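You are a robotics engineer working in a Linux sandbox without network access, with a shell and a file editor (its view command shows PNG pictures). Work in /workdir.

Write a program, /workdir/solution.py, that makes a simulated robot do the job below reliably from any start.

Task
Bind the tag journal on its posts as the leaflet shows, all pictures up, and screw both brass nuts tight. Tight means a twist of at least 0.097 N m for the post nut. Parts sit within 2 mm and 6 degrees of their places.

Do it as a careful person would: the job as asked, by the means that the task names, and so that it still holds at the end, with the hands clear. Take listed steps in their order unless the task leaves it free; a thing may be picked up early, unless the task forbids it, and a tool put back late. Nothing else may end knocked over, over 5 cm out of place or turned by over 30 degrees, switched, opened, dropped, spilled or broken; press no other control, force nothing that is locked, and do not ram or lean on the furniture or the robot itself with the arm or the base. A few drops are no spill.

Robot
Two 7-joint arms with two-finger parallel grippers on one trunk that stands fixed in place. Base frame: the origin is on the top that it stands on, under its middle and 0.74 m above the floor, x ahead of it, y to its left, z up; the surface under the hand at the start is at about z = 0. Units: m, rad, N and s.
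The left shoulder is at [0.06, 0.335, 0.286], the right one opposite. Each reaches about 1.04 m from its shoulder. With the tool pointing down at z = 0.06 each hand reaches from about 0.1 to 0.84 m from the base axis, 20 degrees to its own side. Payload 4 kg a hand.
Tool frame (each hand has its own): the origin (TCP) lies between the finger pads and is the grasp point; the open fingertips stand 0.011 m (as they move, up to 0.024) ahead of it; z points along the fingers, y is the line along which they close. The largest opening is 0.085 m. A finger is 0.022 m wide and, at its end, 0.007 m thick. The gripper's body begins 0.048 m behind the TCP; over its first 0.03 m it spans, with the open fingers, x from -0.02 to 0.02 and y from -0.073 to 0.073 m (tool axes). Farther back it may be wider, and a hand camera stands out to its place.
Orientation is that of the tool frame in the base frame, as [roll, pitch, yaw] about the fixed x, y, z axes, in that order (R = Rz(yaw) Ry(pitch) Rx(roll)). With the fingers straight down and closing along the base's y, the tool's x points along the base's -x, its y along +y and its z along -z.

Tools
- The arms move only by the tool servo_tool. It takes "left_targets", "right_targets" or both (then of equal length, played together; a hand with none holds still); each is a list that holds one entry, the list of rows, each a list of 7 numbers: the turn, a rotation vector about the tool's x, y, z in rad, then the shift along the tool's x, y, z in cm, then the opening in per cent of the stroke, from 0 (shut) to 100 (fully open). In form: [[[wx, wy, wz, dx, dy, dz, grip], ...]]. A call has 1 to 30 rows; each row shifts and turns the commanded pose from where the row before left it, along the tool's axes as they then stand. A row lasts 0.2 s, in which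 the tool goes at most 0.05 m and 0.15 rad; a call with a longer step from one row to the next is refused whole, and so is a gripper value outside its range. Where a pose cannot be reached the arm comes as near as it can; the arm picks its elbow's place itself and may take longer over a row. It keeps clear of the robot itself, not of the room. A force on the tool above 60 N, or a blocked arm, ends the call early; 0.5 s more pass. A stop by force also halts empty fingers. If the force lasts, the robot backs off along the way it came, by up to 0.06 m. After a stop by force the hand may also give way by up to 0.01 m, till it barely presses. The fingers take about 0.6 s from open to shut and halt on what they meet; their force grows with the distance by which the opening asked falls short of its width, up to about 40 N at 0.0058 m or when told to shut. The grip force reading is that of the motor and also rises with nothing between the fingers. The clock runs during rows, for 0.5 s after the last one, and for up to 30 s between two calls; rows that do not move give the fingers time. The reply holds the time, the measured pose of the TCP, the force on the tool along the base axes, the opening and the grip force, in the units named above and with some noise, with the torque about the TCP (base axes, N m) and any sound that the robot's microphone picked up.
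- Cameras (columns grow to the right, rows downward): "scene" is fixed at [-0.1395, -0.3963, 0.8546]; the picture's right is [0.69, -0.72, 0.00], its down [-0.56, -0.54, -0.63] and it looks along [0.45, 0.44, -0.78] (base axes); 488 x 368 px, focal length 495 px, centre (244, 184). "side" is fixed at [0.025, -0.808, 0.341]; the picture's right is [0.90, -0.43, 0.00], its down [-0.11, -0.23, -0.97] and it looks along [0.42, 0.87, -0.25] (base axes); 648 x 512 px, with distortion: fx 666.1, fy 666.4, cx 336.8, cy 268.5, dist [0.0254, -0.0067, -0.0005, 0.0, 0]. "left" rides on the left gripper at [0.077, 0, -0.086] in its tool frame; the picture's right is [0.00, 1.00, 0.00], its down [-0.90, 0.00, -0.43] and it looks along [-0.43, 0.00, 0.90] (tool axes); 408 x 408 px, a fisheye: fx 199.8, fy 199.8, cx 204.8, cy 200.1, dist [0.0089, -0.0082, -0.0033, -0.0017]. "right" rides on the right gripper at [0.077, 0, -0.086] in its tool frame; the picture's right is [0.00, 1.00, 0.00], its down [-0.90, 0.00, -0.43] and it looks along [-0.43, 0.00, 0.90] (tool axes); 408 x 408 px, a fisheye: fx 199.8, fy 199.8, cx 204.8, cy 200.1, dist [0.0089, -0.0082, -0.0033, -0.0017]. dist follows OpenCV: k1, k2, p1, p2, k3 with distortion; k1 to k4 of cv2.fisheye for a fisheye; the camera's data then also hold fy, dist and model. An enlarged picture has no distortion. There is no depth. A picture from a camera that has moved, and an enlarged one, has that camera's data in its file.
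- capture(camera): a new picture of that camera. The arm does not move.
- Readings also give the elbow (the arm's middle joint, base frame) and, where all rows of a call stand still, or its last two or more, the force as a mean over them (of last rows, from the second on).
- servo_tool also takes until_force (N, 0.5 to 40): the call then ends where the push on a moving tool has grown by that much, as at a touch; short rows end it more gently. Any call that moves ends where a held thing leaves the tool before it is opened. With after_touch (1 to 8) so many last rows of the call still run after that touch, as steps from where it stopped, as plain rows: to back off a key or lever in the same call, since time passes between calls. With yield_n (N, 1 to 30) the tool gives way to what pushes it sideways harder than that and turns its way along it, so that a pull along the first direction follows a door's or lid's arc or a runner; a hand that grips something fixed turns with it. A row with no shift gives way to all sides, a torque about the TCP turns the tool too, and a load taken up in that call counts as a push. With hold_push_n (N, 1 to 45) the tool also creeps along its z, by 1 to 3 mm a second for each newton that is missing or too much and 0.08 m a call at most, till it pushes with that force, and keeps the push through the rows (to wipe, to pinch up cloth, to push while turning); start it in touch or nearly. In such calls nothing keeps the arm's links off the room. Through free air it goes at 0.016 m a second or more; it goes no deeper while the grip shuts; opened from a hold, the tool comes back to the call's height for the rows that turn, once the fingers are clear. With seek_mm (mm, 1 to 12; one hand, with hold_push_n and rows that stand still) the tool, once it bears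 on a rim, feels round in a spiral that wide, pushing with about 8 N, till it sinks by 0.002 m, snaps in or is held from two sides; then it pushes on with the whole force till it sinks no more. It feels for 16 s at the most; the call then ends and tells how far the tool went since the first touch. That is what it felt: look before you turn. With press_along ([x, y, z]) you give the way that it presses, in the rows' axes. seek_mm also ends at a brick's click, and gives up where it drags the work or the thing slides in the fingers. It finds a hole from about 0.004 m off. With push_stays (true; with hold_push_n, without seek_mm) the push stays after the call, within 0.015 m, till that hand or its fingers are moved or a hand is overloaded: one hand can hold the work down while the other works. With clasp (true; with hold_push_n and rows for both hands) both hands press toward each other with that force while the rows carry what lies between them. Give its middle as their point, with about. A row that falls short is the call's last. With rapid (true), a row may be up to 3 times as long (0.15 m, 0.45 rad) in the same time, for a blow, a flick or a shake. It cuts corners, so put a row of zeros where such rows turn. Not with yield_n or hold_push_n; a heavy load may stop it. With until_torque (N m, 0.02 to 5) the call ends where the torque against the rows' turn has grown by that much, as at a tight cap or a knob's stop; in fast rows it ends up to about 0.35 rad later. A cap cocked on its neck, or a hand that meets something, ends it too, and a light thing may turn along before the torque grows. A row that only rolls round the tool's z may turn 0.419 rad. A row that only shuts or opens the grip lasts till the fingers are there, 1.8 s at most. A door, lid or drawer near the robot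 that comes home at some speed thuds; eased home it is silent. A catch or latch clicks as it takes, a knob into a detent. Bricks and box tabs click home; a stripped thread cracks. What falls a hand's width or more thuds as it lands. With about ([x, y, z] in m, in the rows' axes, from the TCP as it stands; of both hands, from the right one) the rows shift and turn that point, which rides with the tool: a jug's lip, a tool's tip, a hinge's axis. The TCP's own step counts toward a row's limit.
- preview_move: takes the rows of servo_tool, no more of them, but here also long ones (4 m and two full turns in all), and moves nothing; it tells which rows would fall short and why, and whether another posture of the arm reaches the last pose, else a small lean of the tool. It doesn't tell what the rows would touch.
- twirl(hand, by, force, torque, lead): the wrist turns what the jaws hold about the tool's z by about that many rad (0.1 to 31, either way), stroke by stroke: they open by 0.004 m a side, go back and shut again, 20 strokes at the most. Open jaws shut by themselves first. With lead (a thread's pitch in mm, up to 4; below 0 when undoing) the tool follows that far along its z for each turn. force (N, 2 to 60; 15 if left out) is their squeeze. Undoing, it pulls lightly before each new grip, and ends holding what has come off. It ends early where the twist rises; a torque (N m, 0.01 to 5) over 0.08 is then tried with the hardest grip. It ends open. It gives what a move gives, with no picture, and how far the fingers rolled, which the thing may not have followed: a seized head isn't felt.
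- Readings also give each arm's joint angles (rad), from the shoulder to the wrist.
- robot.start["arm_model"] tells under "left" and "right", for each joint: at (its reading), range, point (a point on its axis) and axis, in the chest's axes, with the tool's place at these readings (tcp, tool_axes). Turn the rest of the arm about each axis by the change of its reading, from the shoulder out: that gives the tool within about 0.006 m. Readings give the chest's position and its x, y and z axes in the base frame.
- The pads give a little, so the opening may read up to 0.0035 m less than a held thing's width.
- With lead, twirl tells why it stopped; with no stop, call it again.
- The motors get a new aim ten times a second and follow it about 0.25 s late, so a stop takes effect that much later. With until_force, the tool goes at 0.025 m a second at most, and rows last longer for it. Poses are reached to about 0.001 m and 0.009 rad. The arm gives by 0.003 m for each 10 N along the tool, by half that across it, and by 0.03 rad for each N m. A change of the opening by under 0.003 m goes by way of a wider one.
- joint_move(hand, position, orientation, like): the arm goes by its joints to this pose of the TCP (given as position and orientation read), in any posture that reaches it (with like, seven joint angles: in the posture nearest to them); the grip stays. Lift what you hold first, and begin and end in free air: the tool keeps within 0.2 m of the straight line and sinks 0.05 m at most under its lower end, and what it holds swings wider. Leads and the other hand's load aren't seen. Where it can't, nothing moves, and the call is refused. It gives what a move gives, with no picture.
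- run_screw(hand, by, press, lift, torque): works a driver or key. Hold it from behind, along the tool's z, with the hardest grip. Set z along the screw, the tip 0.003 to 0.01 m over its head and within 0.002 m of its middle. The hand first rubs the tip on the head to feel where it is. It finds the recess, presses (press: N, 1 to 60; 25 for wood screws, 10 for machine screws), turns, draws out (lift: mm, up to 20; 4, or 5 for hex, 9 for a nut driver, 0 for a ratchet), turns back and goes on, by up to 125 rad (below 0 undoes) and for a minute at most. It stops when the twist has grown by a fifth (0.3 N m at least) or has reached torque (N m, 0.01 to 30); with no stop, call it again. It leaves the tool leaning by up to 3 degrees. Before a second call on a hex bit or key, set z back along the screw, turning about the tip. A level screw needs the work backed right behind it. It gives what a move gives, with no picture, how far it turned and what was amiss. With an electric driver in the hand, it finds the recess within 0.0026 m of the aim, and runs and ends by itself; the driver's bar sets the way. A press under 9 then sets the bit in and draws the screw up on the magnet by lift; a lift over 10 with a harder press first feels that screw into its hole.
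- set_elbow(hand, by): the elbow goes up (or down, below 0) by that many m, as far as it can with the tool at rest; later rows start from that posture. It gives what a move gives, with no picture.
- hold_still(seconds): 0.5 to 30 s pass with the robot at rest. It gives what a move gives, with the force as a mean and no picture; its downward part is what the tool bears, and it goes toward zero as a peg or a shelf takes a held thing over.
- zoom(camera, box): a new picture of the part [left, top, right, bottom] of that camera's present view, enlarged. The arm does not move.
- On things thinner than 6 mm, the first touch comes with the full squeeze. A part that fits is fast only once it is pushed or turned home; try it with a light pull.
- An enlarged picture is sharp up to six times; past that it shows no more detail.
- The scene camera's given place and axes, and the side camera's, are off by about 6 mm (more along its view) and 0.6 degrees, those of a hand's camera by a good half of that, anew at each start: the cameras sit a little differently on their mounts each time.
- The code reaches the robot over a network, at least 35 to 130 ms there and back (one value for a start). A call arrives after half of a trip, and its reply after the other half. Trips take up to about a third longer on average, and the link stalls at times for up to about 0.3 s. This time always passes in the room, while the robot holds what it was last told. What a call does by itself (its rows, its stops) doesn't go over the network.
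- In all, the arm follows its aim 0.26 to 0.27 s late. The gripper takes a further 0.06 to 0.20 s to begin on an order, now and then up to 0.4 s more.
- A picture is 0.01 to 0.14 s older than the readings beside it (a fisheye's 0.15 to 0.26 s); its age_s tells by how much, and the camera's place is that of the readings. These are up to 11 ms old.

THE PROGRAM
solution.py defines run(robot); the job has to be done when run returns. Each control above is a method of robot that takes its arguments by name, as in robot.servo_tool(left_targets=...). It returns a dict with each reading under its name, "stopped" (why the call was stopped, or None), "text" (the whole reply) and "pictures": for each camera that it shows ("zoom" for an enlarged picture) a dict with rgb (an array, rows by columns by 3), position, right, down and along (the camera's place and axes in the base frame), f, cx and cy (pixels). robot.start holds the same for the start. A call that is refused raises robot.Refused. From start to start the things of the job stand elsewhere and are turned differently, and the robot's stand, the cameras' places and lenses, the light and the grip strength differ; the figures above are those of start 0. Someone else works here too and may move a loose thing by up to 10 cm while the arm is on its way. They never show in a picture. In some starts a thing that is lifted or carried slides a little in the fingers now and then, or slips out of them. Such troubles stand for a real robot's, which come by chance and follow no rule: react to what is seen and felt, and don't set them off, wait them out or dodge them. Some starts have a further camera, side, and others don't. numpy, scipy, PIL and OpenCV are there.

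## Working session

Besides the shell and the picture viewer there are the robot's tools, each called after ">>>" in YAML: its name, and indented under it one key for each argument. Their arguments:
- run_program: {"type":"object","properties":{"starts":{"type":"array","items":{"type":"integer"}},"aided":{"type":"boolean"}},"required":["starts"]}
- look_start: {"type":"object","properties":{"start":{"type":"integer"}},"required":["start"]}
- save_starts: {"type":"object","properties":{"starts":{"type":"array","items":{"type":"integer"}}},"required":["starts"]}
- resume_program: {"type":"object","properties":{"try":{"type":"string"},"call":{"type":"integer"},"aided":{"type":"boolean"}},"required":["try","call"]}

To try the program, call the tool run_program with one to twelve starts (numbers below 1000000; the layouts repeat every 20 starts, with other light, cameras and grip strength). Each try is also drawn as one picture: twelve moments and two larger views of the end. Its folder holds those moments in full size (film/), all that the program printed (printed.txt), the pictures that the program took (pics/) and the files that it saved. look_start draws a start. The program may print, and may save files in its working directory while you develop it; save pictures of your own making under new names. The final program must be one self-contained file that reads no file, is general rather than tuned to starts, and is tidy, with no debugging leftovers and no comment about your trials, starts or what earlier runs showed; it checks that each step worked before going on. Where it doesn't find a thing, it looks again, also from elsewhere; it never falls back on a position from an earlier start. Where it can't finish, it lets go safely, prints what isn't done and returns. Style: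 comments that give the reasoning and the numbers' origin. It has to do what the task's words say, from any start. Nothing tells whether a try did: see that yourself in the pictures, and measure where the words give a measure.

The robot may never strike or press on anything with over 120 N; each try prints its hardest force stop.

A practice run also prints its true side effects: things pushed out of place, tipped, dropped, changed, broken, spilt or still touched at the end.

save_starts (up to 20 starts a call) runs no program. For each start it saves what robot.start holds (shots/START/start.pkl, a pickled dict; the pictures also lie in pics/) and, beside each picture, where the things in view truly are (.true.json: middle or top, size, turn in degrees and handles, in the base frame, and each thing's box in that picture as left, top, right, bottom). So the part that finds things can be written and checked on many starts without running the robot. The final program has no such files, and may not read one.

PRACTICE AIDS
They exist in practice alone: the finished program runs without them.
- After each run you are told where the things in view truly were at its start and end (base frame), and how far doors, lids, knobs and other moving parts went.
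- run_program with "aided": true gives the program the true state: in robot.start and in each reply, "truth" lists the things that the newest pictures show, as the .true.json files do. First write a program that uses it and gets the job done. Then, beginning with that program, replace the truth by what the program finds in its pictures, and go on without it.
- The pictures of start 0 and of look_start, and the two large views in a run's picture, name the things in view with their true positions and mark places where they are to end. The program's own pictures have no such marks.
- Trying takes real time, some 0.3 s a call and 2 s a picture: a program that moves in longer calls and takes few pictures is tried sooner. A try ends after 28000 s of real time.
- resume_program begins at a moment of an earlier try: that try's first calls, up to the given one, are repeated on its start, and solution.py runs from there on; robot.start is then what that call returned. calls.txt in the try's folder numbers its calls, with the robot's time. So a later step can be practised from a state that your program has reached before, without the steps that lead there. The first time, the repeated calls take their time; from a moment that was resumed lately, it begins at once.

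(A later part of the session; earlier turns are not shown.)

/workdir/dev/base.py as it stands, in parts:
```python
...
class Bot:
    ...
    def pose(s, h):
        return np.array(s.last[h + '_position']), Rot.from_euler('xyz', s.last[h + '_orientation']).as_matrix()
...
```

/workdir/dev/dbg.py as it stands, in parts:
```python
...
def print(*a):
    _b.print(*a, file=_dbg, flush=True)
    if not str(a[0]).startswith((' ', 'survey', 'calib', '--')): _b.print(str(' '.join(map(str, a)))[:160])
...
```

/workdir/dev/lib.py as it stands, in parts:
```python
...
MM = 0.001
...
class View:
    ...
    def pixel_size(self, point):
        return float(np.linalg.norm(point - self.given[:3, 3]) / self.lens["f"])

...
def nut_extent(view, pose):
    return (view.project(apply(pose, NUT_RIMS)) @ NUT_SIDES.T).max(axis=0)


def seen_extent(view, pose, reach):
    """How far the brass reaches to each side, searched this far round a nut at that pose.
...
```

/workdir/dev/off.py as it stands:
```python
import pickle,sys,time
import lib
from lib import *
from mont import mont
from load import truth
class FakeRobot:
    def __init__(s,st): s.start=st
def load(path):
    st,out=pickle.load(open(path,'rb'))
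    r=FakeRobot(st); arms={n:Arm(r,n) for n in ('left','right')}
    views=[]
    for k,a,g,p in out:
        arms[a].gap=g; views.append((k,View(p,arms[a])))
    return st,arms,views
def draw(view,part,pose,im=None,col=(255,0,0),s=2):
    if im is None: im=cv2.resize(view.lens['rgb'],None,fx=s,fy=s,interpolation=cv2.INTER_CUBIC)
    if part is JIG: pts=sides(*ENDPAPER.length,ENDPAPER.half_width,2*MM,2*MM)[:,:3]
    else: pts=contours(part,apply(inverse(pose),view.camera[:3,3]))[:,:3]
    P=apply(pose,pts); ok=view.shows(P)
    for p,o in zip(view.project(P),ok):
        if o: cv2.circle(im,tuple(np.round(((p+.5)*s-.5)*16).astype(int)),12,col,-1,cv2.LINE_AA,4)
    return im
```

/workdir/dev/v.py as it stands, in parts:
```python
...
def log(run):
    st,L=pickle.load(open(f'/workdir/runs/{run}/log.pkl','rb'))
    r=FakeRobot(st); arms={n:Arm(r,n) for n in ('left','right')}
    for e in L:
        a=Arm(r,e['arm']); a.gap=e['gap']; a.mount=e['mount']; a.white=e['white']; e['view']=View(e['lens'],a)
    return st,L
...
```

>>> run_program:
  starts: [8,24,28,34,44,54]

```text
start 8: the program ran to its end; ended at 584 s after 227 calls; force stops 0; side effects: none; picture: runs/029_start8/film.png
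truly, at the start (base frame, m): page block middle [0.266, 0.175, 0.019], turned -89.0 degrees; spacer strip middle [0.27, -0.168, 0.018], turned -90.0 degrees; page block middle [0.389, 0.32, 0.019], turned -89.0 degrees; spacer strip middle [0.27, -0.214, 0.018], turned -90.0 degrees; page block middle [0.265, 0.319, 0.019], turned -89.0 degrees; spacer strip middle [0.27, -0.26, 0.018], turned -90.0 degrees; page block middle [0.39, 0.176, 0.019], turned -89.0 degrees; spacer strip middle [0.27, -0.306, 0.018], turned -90.0 degrees; front cover middle [0.392, -0.215, 0.018], turned -90.0 degrees; leather strip middle [0.27, -0.352, 0.018], turned -90.0 degrees; post nut middle [0.49, -0.392, 0.007], turned 138.0 degrees; post nut middle [0.318, -0.469, 0.01], turned -34.0 degrees; spacer board middle [0.33, -0.26, 0.008], turned -90.0 degrees; back cover middle [0.295, -0.005, 0.048], turned -90.0 degrees; leaflet middle [0.594, 0.054, 0.133], turned -89.0 degrees; binding jig middle [0.295, -0.005, 0.014], turned -90.0 degrees
truly, at the end (base frame, m): page block middle [0.266, 0.175, 0.019], turned -89.0 degrees; spacer strip middle [0.27, -0.168, 0.018], turned -90.0 degrees; page block middle [0.389, 0.32, 0.019], turned -89.0 degrees; spacer strip middle [0.27, -0.214, 0.018], turned -90.0 degrees; page block middle [0.265, 0.319, 0.019], turned -89.0 degrees; spacer strip middle [0.27, -0.26, 0.018], turned -90.0 degrees; page block middle [0.39, 0.176, 0.019], turned -89.0 degrees; spacer strip middle [0.27, -0.306, 0.018], turned -90.0 degrees; front cover middle [0.392, -0.215, 0.018], turned -90.0 degrees; leather strip middle [0.491, -0.483, 0.002], turned -149.0 degrees; post nut middle [0.275, 0.04, 0.074], turned -95.0 degrees; post nut middle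 [0.312, 0.041, 0.074], turned -60.0 degrees; back cover middle [0.294, -0.006, 0.048], turned -89.0 degrees; binding jig middle [0.295, -0.005, 0.014], turned -90.0 degrees; page board middle [0.327, 0.248, 0.008], turned -89.0 degrees; leaflet middle [0.594, 0.054, 0.133], turned -89.0 degrees
Trouble (n2): the right arm fell short of its goal
Trouble (n2): the fingers missed
TEST: one quarter only
[]

start 24: the program ran to its end; ended at 425 s after 165 calls; force stops 0; side effects: none; picture: runs/029_start24/film.png
truly, at the start (base frame, m): page block middle [0.26, 0.157, 0.019], turned -88.0 degrees; spacer strip middle [0.268, -0.176, 0.018], turned -90.0 degrees; page block middle [0.38, 0.306, 0.019], turned -88.0 degrees; spacer strip middle [0.268, -0.222, 0.018], turned -90.0 degrees; page block middle [0.256, 0.301, 0.019], turned -88.0 degrees; spacer strip middle [0.268, -0.268, 0.018], turned -90.0 degrees; page block middle [0.384, 0.162, 0.019], turned -88.0 degrees; spacer strip middle [0.268, -0.314, 0.018], turned -90.0 degrees; front cover middle [0.39, -0.223, 0.018], turned -90.0 degrees; leather strip middle [0.268, -0.36, 0.018], turned -90.0 degrees; post nut middle [0.199, -0.359, 0.015], turned -2.0 degrees; post nut middle [0.38, -0.114, 0.007], turned -72.0 degrees; leaflet middle [0.601, 0.077, 0.133], turned -87.0 degrees; back cover middle [0.295, -0.005, 0.048], turned -90.0 degrees; spacer board middle [0.328, -0.268, 0.008], turned -90.0 degrees; binding jig middle [0.295, -0.005, 0.014], turned -90.0 degrees
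truly, at the end (base frame, m): page block middle [0.26, 0.157, 0.019], turned -88.0 degrees; spacer strip middle [0.268, -0.176, 0.018], turned -90.0 degrees; page block middle [0.38, 0.306, 0.019], turned -88.0 degrees; spacer strip middle [0.268, -0.222, 0.018], turned -90.0 degrees; page block middle [0.256, 0.301, 0.019], turned -88.0 degrees; spacer strip middle [0.268, -0.268, 0.018], turned -90.0 degrees; page block middle [0.384, 0.162, 0.019], turned -88.0 degrees; spacer strip middle [0.268, -0.314, 0.018], turned -90.0 degrees; front cover middle [0.39, -0.223, 0.018], turned -90.0 degrees; leather strip middle [0.268, -0.36, 0.018], turned -90.0 degrees; post nut middle [0.277, 0.042, 0.074], turned -176.0 degrees; post nut middle [0.314, 0.042, 0.074], turned 111.0 degrees; back cover middle [0.295, -0.004, 0.048], turned -90.0 degrees; binding jig middle [0.295, -0.005, 0.014], turned -90.0 degrees; page board middle [0.32, 0.232, 0.008], turned -88.0 degrees; leaflet middle [0.601, 0.077, 0.133], turned -87.0 degrees
Trouble (n1): the fingers missed
[]

start 28: the program ran to its end; ended at 386 s after 144 calls; force stops 0; side effects: none; picture: runs/029_start28/film.png
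truly, at the start (base frame, m): page block middle [0.266, 0.175, 0.019], turned -89.0 degrees; spacer strip middle [0.27, -0.168, 0.018], turned -90.0 degrees; page block middle [0.389, 0.32, 0.019], turned -89.0 degrees; spacer strip middle [0.27, -0.214, 0.018], turned -90.0 degrees; page block middle [0.265, 0.319, 0.019], turned -89.0 degrees; spacer strip middle [0.27, -0.26, 0.018], turned -90.0 degrees; page block middle [0.39, 0.176, 0.019], turned -89.0 degrees; spacer strip middle [0.27, -0.306, 0.018], turned -90.0 degrees; front cover middle [0.392, -0.215, 0.018], turned -90.0 degrees; leather strip middle [0.27, -0.352, 0.018], turned -90.0 degrees; post nut middle [0.49, -0.392, 0.007], turned 138.0 degrees; post nut middle [0.318, -0.469, 0.01], turned -34.0 degrees; leaflet middle [0.594, 0.054, 0.133], turned -89.0 degrees; back cover middle [0.295, -0.005, 0.048], turned -90.0 degrees; binding jig middle [0.295, -0.005, 0.014], turned -90.0 degrees; spacer board middle [0.33, -0.26, 0.008], turned -90.0 degrees
truly, at the end (base frame, m): page block middle [0.266, 0.175, 0.019], turned -89.0 degrees; spacer strip middle [0.27, -0.168, 0.018], turned -90.0 degrees; page block middle [0.389, 0.32, 0.019], turned -89.0 degrees; spacer strip middle [0.27, -0.214, 0.018], turned -90.0 degrees; page block middle [0.265, 0.319, 0.019], turned -89.0 degrees; spacer strip middle [0.27, -0.26, 0.018], turned -90.0 degrees; page block middle [0.39, 0.176, 0.019], turned -89.0 degrees; spacer strip middle [0.27, -0.306, 0.018], turned -90.0 degrees; front cover middle [0.392, -0.215, 0.018], turned -90.0 degrees; leather strip middle [0.27, -0.352, 0.018], turned -90.0 degrees; post nut middle [0.275, 0.04, 0.074], turned -67.0 degrees; post nut middle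 [0.312, 0.04, 0.074], turned -59.0 degrees; back cover middle [0.294, -0.006, 0.048], turned -89.0 degrees; binding jig middle [0.294, -0.005, 0.014], turned -89.0 degrees; page board middle [0.327, 0.248, 0.008], turned -89.0 degrees; leaflet middle [0.594, 0.054, 0.133], turned -89.0 degrees
TEST: one quarter only
[]

start 34: the program ran to its end; ended at 443 s after 179 calls; force stops 0; side effects: none; picture: runs/029_start34/film.png
truly, at the start (base frame, m): page block middle [0.27, 0.363, 0.019], turned -92.0 degrees; spacer strip middle [0.27, 0.032, 0.018], turned -90.0 degrees; page block middle [0.398, 0.503, 0.019], turned -92.0 degrees; spacer strip middle [0.27, -0.014, 0.018], turned -90.0 degrees; page block middle [0.274, 0.506, 0.019], turned -92.0 degrees; spacer strip middle [0.27, -0.06, 0.018], turned -90.0 degrees; page block middle [0.394, 0.359, 0.019], turned -92.0 degrees; spacer strip middle [0.27, -0.106, 0.018], turned -90.0 degrees; front cover middle [0.392, -0.015, 0.018], turned -90.0 degrees; leather strip middle [0.27, -0.152, 0.018], turned -90.0 degrees; post nut middle [0.215, -0.131, 0.015], turned 84.0 degrees; post nut middle [0.17, -0.184, 0.007], turned -22.0 degrees; spacer board middle [0.33, -0.06, 0.008], turned -90.0 degrees; back cover middle [0.295, 0.195, 0.048], turned -90.0 degrees; page board middle [0.334, 0.433, 0.008], turned -92.0 degrees; leaflet middle [0.592, 0.174, 0.133], turned -93.0 degrees
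truly, at the end (base frame, m): page block middle [0.27, 0.363, 0.019], turned -92.0 degrees; spacer strip middle [0.27, 0.032, 0.018], turned -90.0 degrees; page block middle [0.398, 0.503, 0.019], turned -92.0 degrees; spacer strip middle [0.27, -0.014, 0.018], turned -90.0 degrees; page block middle [0.274, 0.506, 0.019], turned -92.0 degrees; spacer strip middle [0.27, -0.06, 0.018], turned -90.0 degrees; page block middle [0.394, 0.359, 0.019], turned -92.0 degrees; spacer strip middle [0.27, -0.106, 0.018], turned -90.0 degrees; front cover middle [0.392, -0.015, 0.018], turned -90.0 degrees; leather strip middle [0.27, -0.152, 0.018], turned -90.0 degrees; post nut middle [0.314, 0.24, 0.074], turned 32.0 degrees; post nut middle [0.277, 0.24, 0.074], turned -47.0 degrees; back cover middle [0.295, 0.194, 0.048], turned -91.0 degrees; binding jig middle [0.295, 0.194, 0.014], turned -90.0 degrees; page board middle [0.334, 0.433, 0.008], turned -92.0 degrees; leaflet middle [0.592, 0.174, 0.133], turned -93.0 degrees
TEST: one quarter only
Trouble (n2): the left arm stopped: stopped in row 9 (left hand): the held thing left the tool; the commanded pose is now the measured one
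Trouble (n2): the left arm stopped: stopped in row 10 (left hand): the held thing left the tool; the commanded pose is now the measured one
[]

start 44: the program ran to its end; ended at 397 s after 150 calls; force stops 0; side effects: none; picture: runs/029_start44/film.png
truly, at the start (base frame, m): page block middle [0.26, 0.157, 0.019], turned -88.0 degrees; spacer strip middle [0.268, -0.176, 0.018], turned -90.0 degrees; page block middle [0.38, 0.306, 0.019], turned -88.0 degrees; spacer strip middle [0.268, -0.222, 0.018], turned -90.0 degrees; page block middle [0.256, 0.301, 0.019], turned -88.0 degrees; spacer strip middle [0.268, -0.268, 0.018], turned -90.0 degrees; page block middle [0.384, 0.162, 0.019], turned -88.0 degrees; spacer strip middle [0.268, -0.314, 0.018], turned -90.0 degrees; front cover middle [0.39, -0.223, 0.018], turned -90.0 degrees; leather strip middle [0.268, -0.36, 0.018], turned -90.0 degrees; post nut middle [0.199, -0.359, 0.015], turned -2.0 degrees; post nut middle [0.38, -0.114, 0.007], turned -72.0 degrees; leaflet middle [0.601, 0.077, 0.133], turned -87.0 degrees; back cover middle [0.295, -0.005, 0.048], turned -90.0 degrees; spacer board middle [0.328, -0.268, 0.008], turned -90.0 degrees; page board middle [0.32, 0.232, 0.008], turned -88.0 degrees
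truly, at the end (base frame, m): page block middle [0.26, 0.157, 0.019], turned -88.0 degrees; spacer strip middle [0.268, -0.176, 0.018], turned -90.0 degrees; page block middle [0.38, 0.306, 0.019], turned -88.0 degrees; spacer strip middle [0.268, -0.222, 0.018], turned -90.0 degrees; page block middle [0.256, 0.301, 0.019], turned -88.0 degrees; spacer strip middle [0.268, -0.268, 0.018], turned -90.0 degrees; page block middle [0.384, 0.162, 0.019], turned -88.0 degrees; spacer strip middle [0.268, -0.314, 0.018], turned -90.0 degrees; front cover middle [0.39, -0.223, 0.018], turned -90.0 degrees; leather strip middle [0.268, -0.36, 0.018], turned -90.0 degrees; post nut middle [0.199, -0.359, 0.015], turned -2.0 degrees; post nut middle [0.533, 0.434, 0.007], turned -30.0 degrees; page board middle [0.32, 0.232, 0.008], turned -88.0 degrees; leaflet middle [0.601, 0.077, 0.133], turned -87.0 degrees; spacer board middle [0.328, -0.268, 0.008], turned -90.0 degrees
TEST: one quarter only
Trouble (n1): the fingers missed
Trouble (n1): the fingers missed
Trouble (n1): the fingers missed
['n1', 'n2']

start 54: the program ran to its end; ended at 344 s after 128 calls; force stops 0; side effects: none; picture: runs/029_start54/film.png
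truly, at the start (base frame, m): page block middle [0.27, 0.363, 0.019], turned -92.0 degrees; spacer strip middle [0.27, 0.032, 0.018], turned -90.0 degrees; page block middle [0.398, 0.503, 0.019], turned -92.0 degrees; spacer strip middle [0.27, -0.014, 0.018], turned -90.0 degrees; page block middle [0.274, 0.506, 0.019], turned -92.0 degrees; spacer strip middle [0.27, -0.06, 0.018], turned -90.0 degrees; page block middle [0.394, 0.359, 0.019], turned -92.0 degrees; spacer strip middle [0.27, -0.106, 0.018], turned -90.0 degrees; front cover middle [0.392, -0.015, 0.018], turned -90.0 degrees; leather strip middle [0.27, -0.152, 0.018], turned -90.0 degrees; post nut middle [0.215, -0.131, 0.015], turned 84.0 degrees; post nut middle [0.17, -0.184, 0.007], turned -22.0 degrees; page board middle [0.334, 0.433, 0.008], turned -92.0 degrees; spacer board middle [0.33, -0.06, 0.008], turned -90.0 degrees; back cover middle [0.295, 0.195, 0.048], turned -90.0 degrees; leaflet middle [0.592, 0.174, 0.133], turned -93.0 degrees
truly, at the end (base frame, m): page block middle [0.27, 0.363, 0.019], turned -92.0 degrees; spacer strip middle [0.27, 0.032, 0.018], turned -90.0 degrees; page block middle [0.398, 0.503, 0.019], turned -92.0 degrees; spacer strip middle [0.27, -0.014, 0.018], turned -90.0 degrees; page block middle [0.274, 0.506, 0.019], turned -92.0 degrees; spacer strip middle [0.27, -0.06, 0.018], turned -90.0 degrees; page block middle [0.394, 0.359, 0.019], turned -92.0 degrees; spacer strip middle [0.27, -0.106, 0.018], turned -90.0 degrees; front cover middle [0.392, -0.015, 0.018], turned -90.0 degrees; leather strip middle [0.27, -0.152, 0.018], turned -90.0 degrees; post nut middle [0.313, 0.24, 0.074], turned 35.0 degrees; post nut middle [0.276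, 0.24, 0.074], turned -40.0 degrees; back cover middle [0.294, 0.194, 0.048], turned -90.0 degrees; binding jig middle [0.295, 0.195, 0.014], turned -90.0 degrees; page board middle [0.334, 0.433, 0.008], turned -92.0 degrees; leaflet middle [0.592, 0.174, 0.133], turned -93.0 degrees
[]
```

```bash
cd /workdir/runs; for s in 8; do echo == $s; grep -v '^calib' 029_start$s/debug.txt | cut -c1-190 | sed -n 12,75p; done; for s in 44; do echo == $s; grep -v '^calib' 029_start$s/debug.txt | cut -c1-190 | head -n 60; done
```

```text
== 8
  on post [0.31357902 0.04144461 0.07399546] [0.31373506 0.04058267 0.06984783]
    right [] stop=None at [383.1, -480.5, 339.5] aim-err [3.1, -0.5, -0.5] goal [380.0, -480.0, 340.0] F [-0.19 -0.22 -0.39] gap 0.0268
    left [] stop=None at [296.0, -329.6, 117.7] aim-err [2.4, -0.8, -0.3] goal [293.6, -328.8, 118.0] F [-0.04 -0.09 -0.02] gap 0.0267
    left [] stop=None at [250.3, -354.0, 120.3] aim-err [-0.0, -0.2, 2.3] goal [250.3, -353.8, 118.0] F [-0.32 -0.36 -0.09] gap 0.0267
  nut#29 left guess [251.4, -355.6, 19.0] -> None [] None
    left [] stop=None at [383.9, 479.8, 337.5] aim-err [3.9, -0.2, -2.5] goal [380.0, 480.0, 340.0] F [ 0.05 -0.12  0.11] gap 0.0267
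  nut#31 right guess [293.4, -351.6, 19.0] -> ([289.8, -352.1, 17.4], 1, [1.0, -0.0, -0.0]) [0.56, 0.62, 0.54, 0.57, 0.43, 0.61, 0.57] [-0.01, -0.01]
  work place right (0, np.float64(-0.1), -0.62, 0.8) (array([ 0.5   , -0.5   ,  0.0074]), np.float64(-1.0471975511965983)) 1.6
    right [('until_force', 3)] stop=7 (right hand): TOUCH at [291.7, -351.2, 40.9] aim-err [-0.0, 0.9, -0.0] goal [291.8, -352.2, 39.4] F [-0.4 -0.6  0. ] gap 0.0268
    gap asked 0.0000 got 0.0138 F [ 0.01  0.07 -0.16] at [291.5, -352.6, 42.1] aim-err [-0.3, -0.5, 0.6]
    picked t=255.4 grip force 42.6
    right [] stop=None at [498.2, -499.2, 116.0] aim-err [-1.8, 0.8, -2.0] goal [500.0, -500.0, 118.0] F [ 0.   -0.1   0.02] gap 0.0138
    right [('until_force', 3)] stop=17 (right hand): TOUCH at [502.1, -501.9, 25.8] aim-err [1.0, -0.1, -0.0] goal [501.0, -501.8, 17.9] F [0.3 0.3 0.9] gap 0.0138
    gap asked 0.0198 got 0.0197 F [-0.08  0.03 -0.08] at [502.1, -501.9, 25.8] aim-err [1.0, -0.1, -0.0]
    right [] stop=None at [509.2, -512.3, 26.4] aim-err [1.9, -1.6, 4.3] goal [507.3, -510.7, 22.2] F [-0.17 -1.2   7.83] gap 0.0197
    right [] stop=None at [509.1, -512.3, 26.4] aim-err [1.8, -1.6, 4.3] goal [507.3, -510.7, 22.2] F [ 0.57 -2.15 14.48] gap 0.0197
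    right [] stop=None at [509.1, -512.3, 26.3] aim-err [1.8, -1.6, 4.2] goal [507.3, -510.7, 22.2] F [ 1.69 -3.69 21.24] gap 0.0205
Trouble (n2): the right arm fell short of its goal
    right [] stop=None at [287.8, -348.7, 45.0] aim-err [-4.0, 3.4, -11.5] goal [291.8, -352.1, 56.5] F [ 0.14 -0.06 -0.18] gap 0.02
    right [('until_force', 3)] stop=10 (right hand): TOUCH at [290.3, -352.3, 41.6] aim-err [-1.4, -0.1, -0.0] goal [291.8, -352.1, 21.5] F [0.4 0.  0.1] gap 0.02
    gap asked 0.0300 got 0.0301 F [ 0.02  0.01 -0.01] at [290.3, -352.3, 41.5] aim-err [-1.4, -0.1, -0.1]
    right [] stop=None at [362.5, 150.8, 250.0] aim-err [-2.7, 0.8, 0.0] goal [365.3, 150.0, 250.0] F [ 0.23  0.21 -0.07] gap 0.0852
survey (1,) leaflet [496.3, 50.5, -0.0] rpy [-0.0, 0.0, 1.2]
  nut#43 left guess [387.0, 236.3, 19.0] -> ([394.0, 273.5, 18.4], 1, [1.0, 0.3, -0.0]) [0.42, 0.81, 0.56, 0.57, 0.76, 0.53, 0.64] [0.04, -0.01]
  work place left (0, np.float64(0.0), -0.62, 0.8) (array([0.53  , 0.43  , 0.0074]), np.float64(1.0471975511965965)) 1.4
    left [('until_force', 3)] stop=6 (left hand): TOUCH at [394.1, 274.0, 46.3] aim-err [0.1, 0.4, -0.0] goal [394.0, 273.5, 40.4] F [0.8 0.  0.3] gap 0.0267
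    gap asked 0.0000 got 0.0002 F [ 0.11 -0.02 -0.19] at [394.0, 274.1, 47.1] aim-err [0.0, 0.5, 0.2]
    gap asked 0.0268 got 0.027 F [ 0.03 -0.02  0.12] at [394.0, 274.1, 47.1] aim-err [0.0, 0.5, 0.2]
Trouble (n2): the fingers missed
    right [] stop=None at [366.9, 50.8, 251.2] aim-err [1.7, 0.8, 1.2] goal [365.3, 50.0, 250.0] F [-0.01 -0.22 -0.01] gap 0.0852
survey (2,) leaflet [496.3, 50.5, -0.0] rpy [-0.0, 0.0, 1.2]
  nut#55 right guess [489.9, -385.3, 19.0] -> ([490.1, -392.7, 6.4], 2, [0.0, 0.0, 1.0]) [0.98] [1.56, 2.05]
TEST: one quarter only
  work place right (0, np.float64(0.0), -0.62, 0.8) (array([ 0.53  , -0.44  ,  0.0074]), np.float64(-1.0471975511965983)) 1.4
    right [('until_force', 3)] stop=None at [490.1, -392.6, 28.7] aim-err [0.0, 0.1, 0.3] goal [490.1, -392.7, 28.4] F [ 0.1 -0.6 -0.7] gap 0.0269
    gap asked 0.0000 got 0.0148 F [ 0.45 -0.11  0.96] at [491.1, -392.4, 30.0] aim-err [1.0, 0.3, 1.1]
    picked t=413.3 grip force 43.1
    right [('until_force', 3)] stop=14 (right hand): TOUCH at [530.7, -439.5, 29.9] aim-err [0.8, 0.4, 0.0] goal [530.0, -440.0, 18.0] F [ 0.4  0.  -0.1] gap 0.0148
    gap asked 0.0198 got 0.0196 F [-0.01  0.18  0.09] at [530.7, -439.5, 29.8] aim-err [0.8, 0.4, -0.1]
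    gap asked 0.0000 got 0.0148 F [-0.22 -0.01  0.12] at [535.5, -448.7, 28.0] aim-err [-0.5, 0.2, 0.6]
    right [('until_force', 2)] stop=12 (right hand): TOUCH at [523.2, -424.8, 25.3] aim-err [0.4, 1.0, -0.0] goal [522.8, -425.9, 18.4] F [-0.6  0.4 -0.1] gap 0.0148
    gap asked 0.0248 got 0.0248 F [0.16 0.06 0.13] at [523.2, -424.8, 25.3] aim-err [0.4, 1.0, -0.0]
  nut#57 right guess [533.1, -441.9, 6.3] -> ([532.4, -435.5, 8.5], 1, [-0.5, 0.9, -0.0]) [0.41, 0.67, 0.67, 0.8, 0.74, 0.89, 0.64] [-0.03, -0.02]
  work place right (0, np.float64(0.0), -0.62, 0.8) (array([ 0.53  , -0.44  ,  0.0074]), np.float64(-1.0471975511965983)) 1.4
    right [('until_force', 3)] stop=None at [531.6, -434.1, 29.8] aim-err [-0.7, 1.4, -0.7] goal [532.4, -435.5, 30.5] F [ 0.5 -0.2  0.1] gap 0.0267
    gap asked 0.0000 got 0.0141 F [-0.07  0.02  0.16] at [532.2, -434.3, 30.7] aim-err [-0.1, 1.2, -0.3]
    picked t=486.3 grip force 42.4
    right [('until_force', 3)] stop=13 (right hand): TOUCH at [530.1, -439.1, 30.6] aim-err [0.1, 0.8, -0.0] goal [530.0, -440.0, 18.0] F [-1.2  0.7  0.3] gap 0.0141
    gap asked 0.0198 got 0.0194 F [-0.04  0.01 -0.03] at [530.2, -439.2, 30.5] aim-err [0.2, 0.7, -0.1]
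    gap asked 0.0000 got 0.0148 F [-0.03 -0.07  0.09] at [536.5, -449.6, 30.1] aim-err [-0.1, 0.6, 0.6]
    right [('until_force', 2)] stop=12 (right hand): TOUCH at [523.9, -426.9, 25.4] aim-err [0.6, 0.2, -0.0] goal [523.4, -427.3, 20.5] F [ 0.7 -0.7  0.4] gap 0.0148
    gap asked 0.0248 got 0.024 F [-0.12  0.33 -0.22] at [523.8, -426.9, 25.4] aim-err [0.5, 0.2, -0.0]
  nut#59 right guess [533.8, -444.1, 8.4] -> ([534.2, -444.3, 7.1], 0, [-0.0, 0.0, 1.0]) [1.0] [-0.15, -0.08]
    right [('until_force', 3)] stop=None at [534.9, -443.6, 28.7] aim-err [0.8, 0.7, -0.4] goal [534.2, -444.3, 29.1] F [-0.2 -0.9 -0.3] gap 0.0262
    gap asked 0.0000 got 0.0148 F [-0.05 -0.09  0.34] at [534.6, -443.5, 29.8] aim-err [0.5, 0.8, 0.2]
    picked t=545.9 grip force 42.3
  jig#61 score 0.96 d [-0.7, -1.0, 0.0] rpy [0.0, 0.0, -0.4]
  heldnut#61 q=1.00 [276.1, 40.2, 88.6] d [0.1, 0.0, -0.5]
    right [('until_force', 2)] stop=8 (right hand): TOUCH at [275.5, 40.6, 97.4] aim-err [-0.6, -0.2, 0.0] goal [276.1, 40.8, 94.7] F [-0.4  0.   0.6] gap 0.0148
    right [('hold_push_n', 3)] stop=None at [275.0, 39.1, 97.0] aim-err [-0.8, -0.9, -0.4] goal [275.8, 40.0, 97.4] F [2.1 0.9 2.4] gap 0.0148
    gap asked 0.0248 got 0.025 F [0.6  0.25 0.33] at [274.3, 39.5, 96.0] aim-err [-0.7, 0.4, -1.0]
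    right [] stop=None at [319.3, 16.6, 116.3] aim-err [-0.7, 1.0, -1.7] goal [320.0, 15.6, 118.0] F [ 0.26  0.09 -0.04] gap 0.0267
  postnut#62 q=0.83 [275.3, 39.7, 73.1] d [0.2, 0.8, -2.0]
  on post [0.27527458 0.03965361 0.07307921] [0.27673507 0.04055    0.06984783]
== 44
    left [] stop=None at [357.8, 112.1, 359.2] aim-err [-2.2, -0.1, -0.8] goal [360.0, 112.2, 360.0] F [-0.11 -0.02 -0.02] gap 0.0851
    left [] stop=None at [415.7, 301.7, 248.8] aim-err [0.9, 1.7, -1.2] goal [414.8, 300.0, 250.0] F [ 0.06 -0.02 -0.27] gap 0.0851
    right [] stop=None at [413.2, 99.3, 251.2] aim-err [-1.5, -0.7, 1.2] goal [414.8, 100.0, 250.0] F [ 0.22 -0.18  0.05] gap 0.085
survey () leaflet [504.7, 71.8, -0.0] rpy [0.0, -0.0, 2.9]
  nut#24 left guess [382.5, -114.8, 19.0] -> ([381.7, -114.9, 9.1], 2, [0.0, -0.0, 1.0]) [0.99] [1.37, 1.11]
TEST: one quarter only
  work place left (0, np.float64(0.0), -0.62, 0.8) (array([0.53  , 0.43  , 0.0074]), np.float64(1.0471975511965965)) 1.5
    left [('until_force', 3)] stop=None at [381.1, -114.7, 32.4] aim-err [-0.6, 0.2, 1.2] goal [381.7, -114.9, 31.2] F [ 0.8  0.2 -0.4] gap 0.0265
    gap asked 0.0000 got 0.0142 F [-0.09  0.06  0.25] at [381.1, -114.8, 32.5] aim-err [-0.6, 0.1, 0.8]
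    picked t=168.1 grip force 33.9
    left [('until_force', 3)] stop=12 (left hand): TOUCH at [530.0, 430.2, 32.5] aim-err [-0.1, 0.3, 0.0] goal [530.0, 430.0, 18.0] F [-0.8 -0.1  0.3] gap 0.0142
    gap asked 0.0198 got 0.0201 F [ 0.01  0.14 -0.06] at [529.9, 430.2, 32.4] aim-err [-0.2, 0.3, -0.1]
    gap asked 0.0000 got 0.0141 F [-0.2   0.01  0.37] at [536.2, 440.1, 30.7] aim-err [-0.0, -0.8, 0.4]
    left [('until_force', 2)] stop=13 (left hand): TOUCH at [523.0, 417.7, 24.3] aim-err [0.1, -0.2, -0.0] goal [522.9, 417.9, 21.3] F [-0.1 -0.3  0.9] gap 0.0141
    gap asked 0.0241 got 0.0241 F [ 0.05 -0.16  0.15] at [523.0, 417.7, 24.2] aim-err [0.1, -0.2, -0.1]
  nut#26 left guess [532.8, 434.7, 9.1] -> ([532.0, 433.1, 6.9], 1, [-0.1, 1.0, -0.0]) [0.49, 0.78, 0.82, 0.7, 0.85, 0.74, 0.55] [0.09, 0.03]
  work place left (0, np.float64(0.0), -0.62, 0.8) (array([0.53  , 0.43  , 0.0074]), np.float64(1.0471975511965965)) 1.4
    left [('until_force', 3)] stop=None at [531.8, 433.1, 29.2] aim-err [-0.2, 0.0, 0.2] goal [532.0, 433.1, 29.0] F [-0.3  0.5  1.2] gap 0.0266
    gap asked 0.0000 got 0.0185 F [ 0.18 -0.05  0.7 ] at [531.4, 433.1, 29.9] aim-err [-0.6, 0.0, 0.3]
    gap asked 0.0305 got 0.0308 F [ 0.08  0.09 -0.04] at [531.4, 433.1, 29.8] aim-err [-0.6, 0.0, 0.2]
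Trouble (n1): the fingers missed
    right [] stop=None at [366.3, 148.6, 251.2] aim-err [1.6, -1.4, 1.2] goal [364.8, 150.0, 250.0] F [ 0.04 -0.02 -0.01] gap 0.085
survey (1,) leaflet [504.7, 71.8, -0.0] rpy [0.0, -0.0, 2.9]
  nut#38 left guess [526.8, 438.5, 19.0] -> ([532.2, 433.1, 7.5], 1, [-0.1, 1.0, -0.0]) [0.51, 0.74, 0.81, 0.77, 0.89, 0.76, 0.55] [0.1, 0.04]
  work place left (0, np.float64(0.0), -0.62, 0.8) (array([0.44  , 0.04  , 0.0074]), np.float64(-1.570796326794897)) 1.3
    left [('until_force', 3)] stop=None at [532.0, 433.2, 28.6] aim-err [-0.2, 0.1, -0.9] goal [532.2, 433.1, 29.5] F [ 0.   0.1 -0.5] gap 0.027
    gap asked 0.0000 got 0.0183 F [-0.11  0.3   0.16] at [532.2, 431.6, 28.9] aim-err [0.0, -1.5, -1.2]
    gap asked 0.0303 got 0.0299 F [-0.01  0.   -0.28] at [532.2, 431.6, 28.8] aim-err [0.0, -1.5, -1.3]
Trouble (n1): the fingers missed
survey (2,) leaflet [504.7, 71.8, -0.0] rpy [0.0, -0.0, 2.9]
  nut#50 left guess [528.9, 435.1, 19.0] -> ([532.8, 433.2, 8.2], 1, [-0.1, 1.0, -0.0]) [0.49, 0.76, 0.83, 0.74, 0.84, 0.72, 0.56] [0.12, 0.02]
  work place left (0, np.float64(0.0), -0.62, 0.8) (array([0.44  , 0.04  , 0.0074]), np.float64(-1.570796326794897)) 1.3
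    left [('until_force', 3)] stop=None at [533.8, 432.7, 29.7] aim-err [1.0, -0.5, -0.6] goal [532.8, 433.2, 30.3] F [ 0.7 -0.4  0.1] gap 0.0267
    gap asked 0.0000 got 0.0182 F [-0.02  0.09 -0.02] at [534.0, 432.5, 30.5] aim-err [1.2, -0.7, -0.4]
    gap asked 0.0302 got 0.0295 F [ 0.21 -0.04  0.01] at [534.1, 432.5, 30.5] aim-err [1.3, -0.7, -0.4]
Trouble (n1): the fingers missed
['n1', 'n2']
```

```bash
cd /workdir/dev; grep 'nut#\|Trouble\|SOUND\|left the' ../runs/029_start{28,34,24}/debug.txt | cut -c16-220; python3 v.py 029_start44 26 27 38 39;  cp v1.png v2.png; python3 v.py 029_start8 57 58 31 32 43 44
```

```text
rt28/debug.txt:  nut#24 right guess [324.8, -467.1, 19.0] -> ([318.4, -468.6, 8.5], 0, [0.0, 0.0, 1.0]) [0.98] [-0.01, -0.03]
rt28/debug.txt:  heldnut#26 q=1.00 [314.0, 41.8, 89.5] d [0.2, -0.1, 0.6]
rt28/debug.txt:  postnut#27 q=0.93 [314.1, 41.3, 73.2] d [1.0, 1.7, -0.4]
rt28/debug.txt:  nut#29 right guess [492.8, -393.1, 19.0] -> ([490.6, -392.0, 6.5], 2, [0.0, -0.0, 1.0]) [0.99] [0.43, 1.24]
rt28/debug.txt:  nut#31 right guess [503.4, -502.6, 6.5] -> ([502.4, -495.9, 6.8], 1, [-0.5, 0.9, -0.0]) [0.46, 0.59, 0.81, 0.71, 0.43, 0.91, 0.55] [-0.03, -0.04]
rt28/debug.txt:  nut#33 right guess [501.5, -504.4, 6.5] -> ([501.5, -502.9, 5.8], 0, [0.0, 0.0, 1.0]) [0.99] [-0.06, -0.14]
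rt28/debug.txt:  heldnut#35 q=0.85 [276.2, 41.4, 86.9] d [0.5, -0.1, 0.6]
rt28/debug.txt:  postnut#36 q=0.92 [274.9, 40.3, 72.5] d [0.3, 1.2, -2.1]
rt34/debug.txt:  nut#21 left guess [219.2, -132.8, 19.0] -> ([214.4, -130.3, 13.8], 0, [0.0, 0.0, 1.0]) [0.95] [-0.04, 0.02]
rt34/debug.txt:  heldnut#23 q=0.91 [313.7, 240.4, 89.3] d [1.0, -0.2, -0.0]
rt34/debug.txt:  postnut#24 q=0.73 [312.5, 239.5, 72.8] d [0.8, -0.8, 0.9]
rt34/debug.txt:  nut#26 left guess [181.2, -184.8, 19.0] -> ([169.3, -184.0, 8.4], 2, [0.0, -0.0, 1.0]) [0.98] [1.01, 1.17]
rt34/debug.txt:    left [] stop=9 (left hand): the held thing left the tool at [170.4, -184.1, 118.3] aim-err [0.0, 0.0, 0.0] goal [350.0, -110.0, 118.0] F [ 0.8  0.5 -0.6] gap 0.0001
rt34/debug.txt:Trouble (n2): the left arm stopped: stopped in row 9 (left hand): the held thing left the tool; the commanded pose is now the measured one
rt34/debug.txt:  nut#38 left guess [176.1, -153.0, 19.0] -> ([165.6, -152.3, 6.1], 1, [-0.3, 1.0, -0.0]) [0.36, 0.56, 0.69, 0.72, 0.74, 0.84, 0.83] [0.01, -0.03]
rt34/debug.txt:  nut#40 left guess [350.4, -112.7, 14.3] -> ([350.3, -113.3, 14.0], 0, [0.0, -0.0, 1.0]) [0.99] [-0.07, -0.02]
rt34/debug.txt:    left [] stop=10 (left hand): the held thing left the tool at [350.2, -113.7, 118.6] aim-err [0.0, 0.0, 0.0] goal [275.9, 242.0, 111.5] F [ 0.8  0.9 -0.3] gap 0.0
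rt34/debug.txt:Trouble (n2): the left arm stopped: stopped in row 10 (left hand): the held thing left the tool; the commanded pose is now the measured one
rt34/debug.txt:  nut#52 left guess [362.0, -110.9, 19.0] -> ([360.2, -108.4, 14.6], 0, [0.0, 0.0, 1.0]) [0.98] [-0.1, -0.03]
rt34/debug.txt:  heldnut#54 q=0.91 [277.7, 241.2, 87.4] d [0.6, 0.1, -0.5]
rt34/debug.txt:  postnut#55 q=0.82 [276.6, 240.7, 72.7] d [0.4, -0.7, 0.1]
rt24/debug.txt:  nut#24 left guess [383.3, -115.1, 19.0] -> ([379.6, -112.8, 5.3], 2, [0.0, -0.0, 1.0]) [0.98] [1.14, 0.85]
rt24/debug.txt:Trouble (n1): the fingers missed
rt24/debug.txt:  nut#36 left guess [521.9, 424.0, 19.0] -> ([524.7, 419.0, 5.7], 0, [0.0, -0.0, 1.0]) [0.92] [0.0, 0.01]
rt24/debug.txt:  heldnut#38 q=0.92 [315.0, 40.6, 87.2] d [-0.1, -0.2, 0.0]
rt24/debug.txt:  postnut#39 q=0.70 [312.7, 43.4, 72.0] d [-0.1, 0.5, -1.0]
rt24/debug.txt:  nut#41 left guess [200.8, -359.4, 19.0] -> ([199.2, -358.1, 13.7], 0, [-0.0, 0.0, 1.0]) [0.95] [-0.07, -0.22]
rt24/debug.txt:  nut#43 left guess [439.5, 70.5, 5.6] -> ([439.0, 70.8, 6.2], 0, [-0.0, 0.0, 1.0]) [0.93] [-0.02, 0.01]
rt24/debug.txt:  heldnut#45 q=0.88 [276.3, 42.0, 87.3] d [0.1, 0.0, -0.5]
rt24/debug.txt:  postnut#46 q=0.82 [276.6, 42.4, 72.7] d [-0.1, -0.5, -0.4]
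```

View /workdir/dev/v2.png

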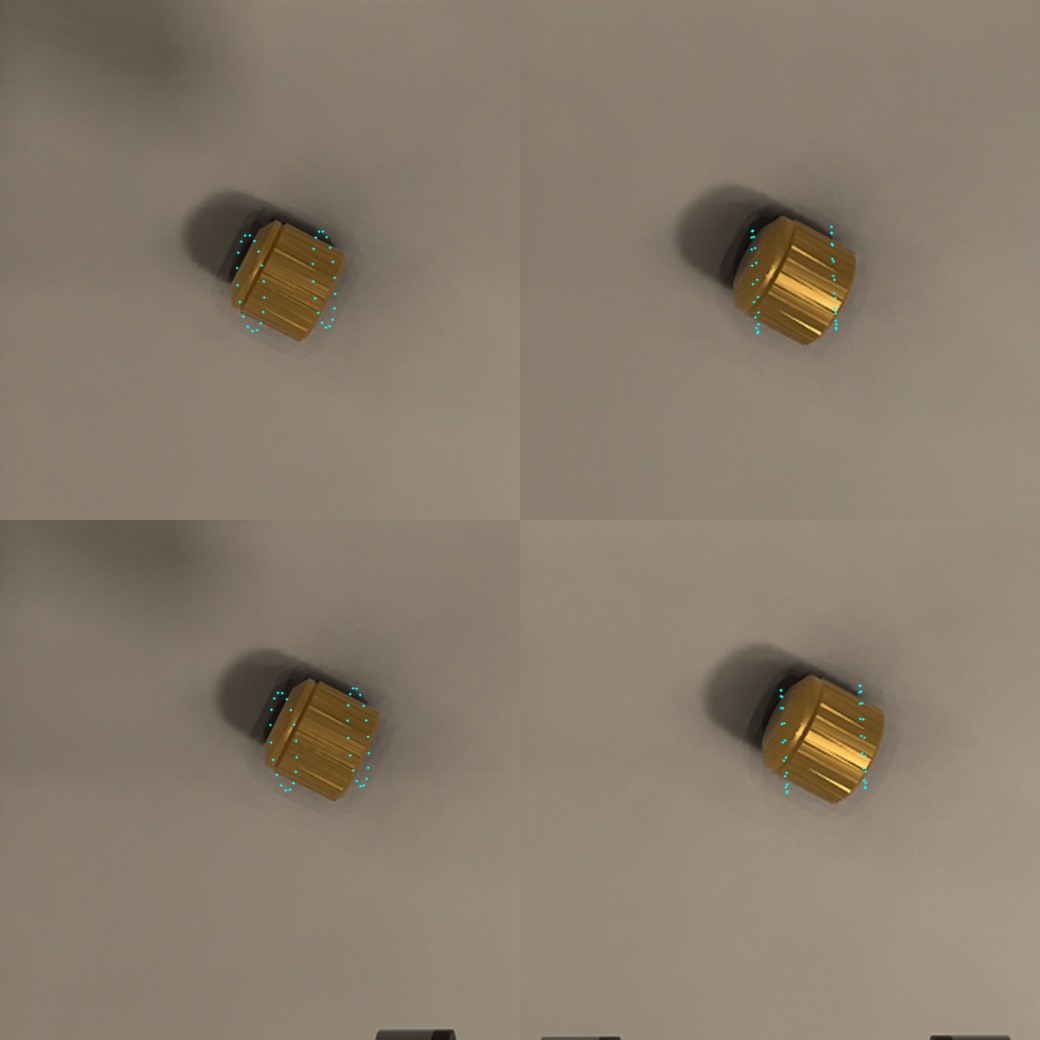

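View /workdir/dev/v1.png

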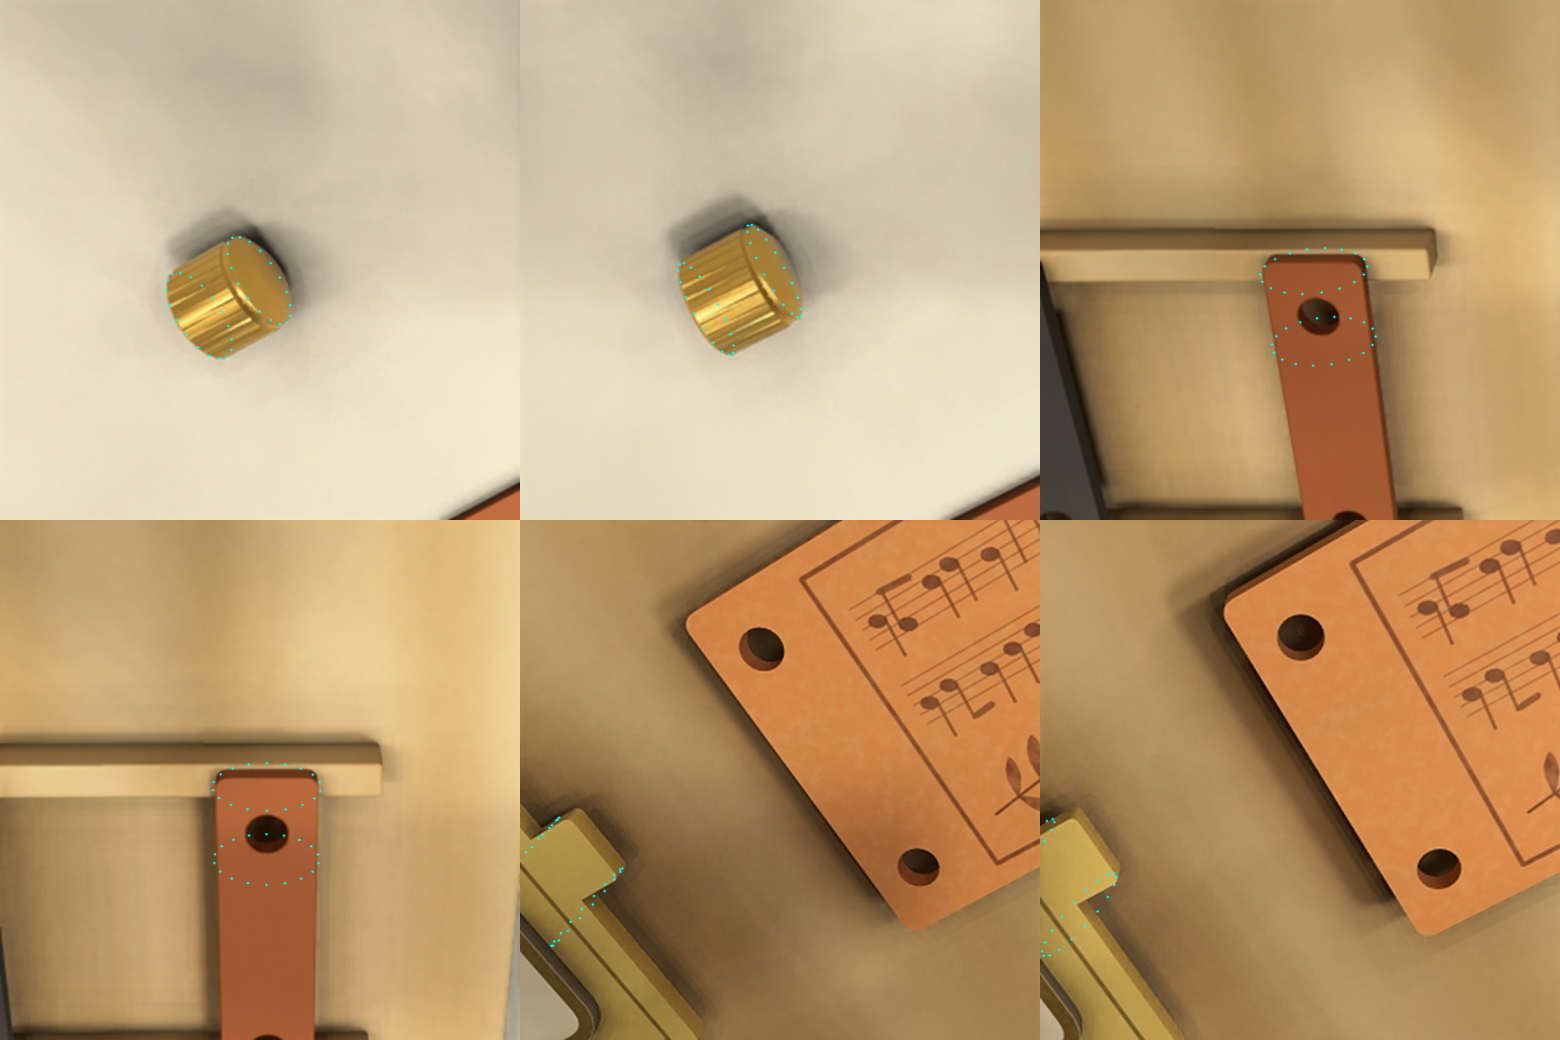

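```bash
cd /workdir/dev; cat > n7.py <<'E'
from v import *
st,L=log('029_start44')
vs=[L[k]['view'] for k in (26,27)]; pose=L[26]['pose']
print(pose.round(3))
for v in vs:
    e=seen_extent(v,pose,1.2*MM); print(np.round((nut_extent(v,pose)-e)*v.pixel_size(pose[:3,3])*1e3,1), v.pixel_size(pose[:3,3]))
E
python3 n7.py
```

```text
[[ 0.    -0.999 -0.053  0.532]
 [-0.    -0.053  0.999  0.433]
 [-1.    -0.    -0.     0.007]
 [ 0.     0.     0.     1.   ]]
[ 0.7  1.2  1.2  1.2  1.2  1.2  1.2  1.2  1.2 -0.8 -0.8 -0.8  1.2  1.2
  1.2  1.2  1.2  1.2  1.2  1.2  1.2  1.2  0.1 -0.7  0.5  0.8  1.2  1.2
  1.2  1.2  1.2  1.2  1.2  1.2  1.2  1.2  1.2  1.2  1.2  1.2  1.2  1.2
  1.2  1.2  1.2  1.2  0.  -1.2] 0.00019810981648100439
[ 1.2  1.2  1.2  1.1  1.   1.   1.1  1.1  1.1  1.2  1.2  1.2  1.2  1.2
  1.2  1.2  1.2  1.2  1.2  1.2  1.2  1.2  1.   1.2  1.2  1.2  1.2  1.2
  1.2  1.2  1.2  1.2  1.2 -0.7 -0.8 -0.8  1.2  1.2  1.2  1.2  1.2  1.2
  1.2  1.2  1.2  1.2  1.   0.9] 0.00018172363240218285
```

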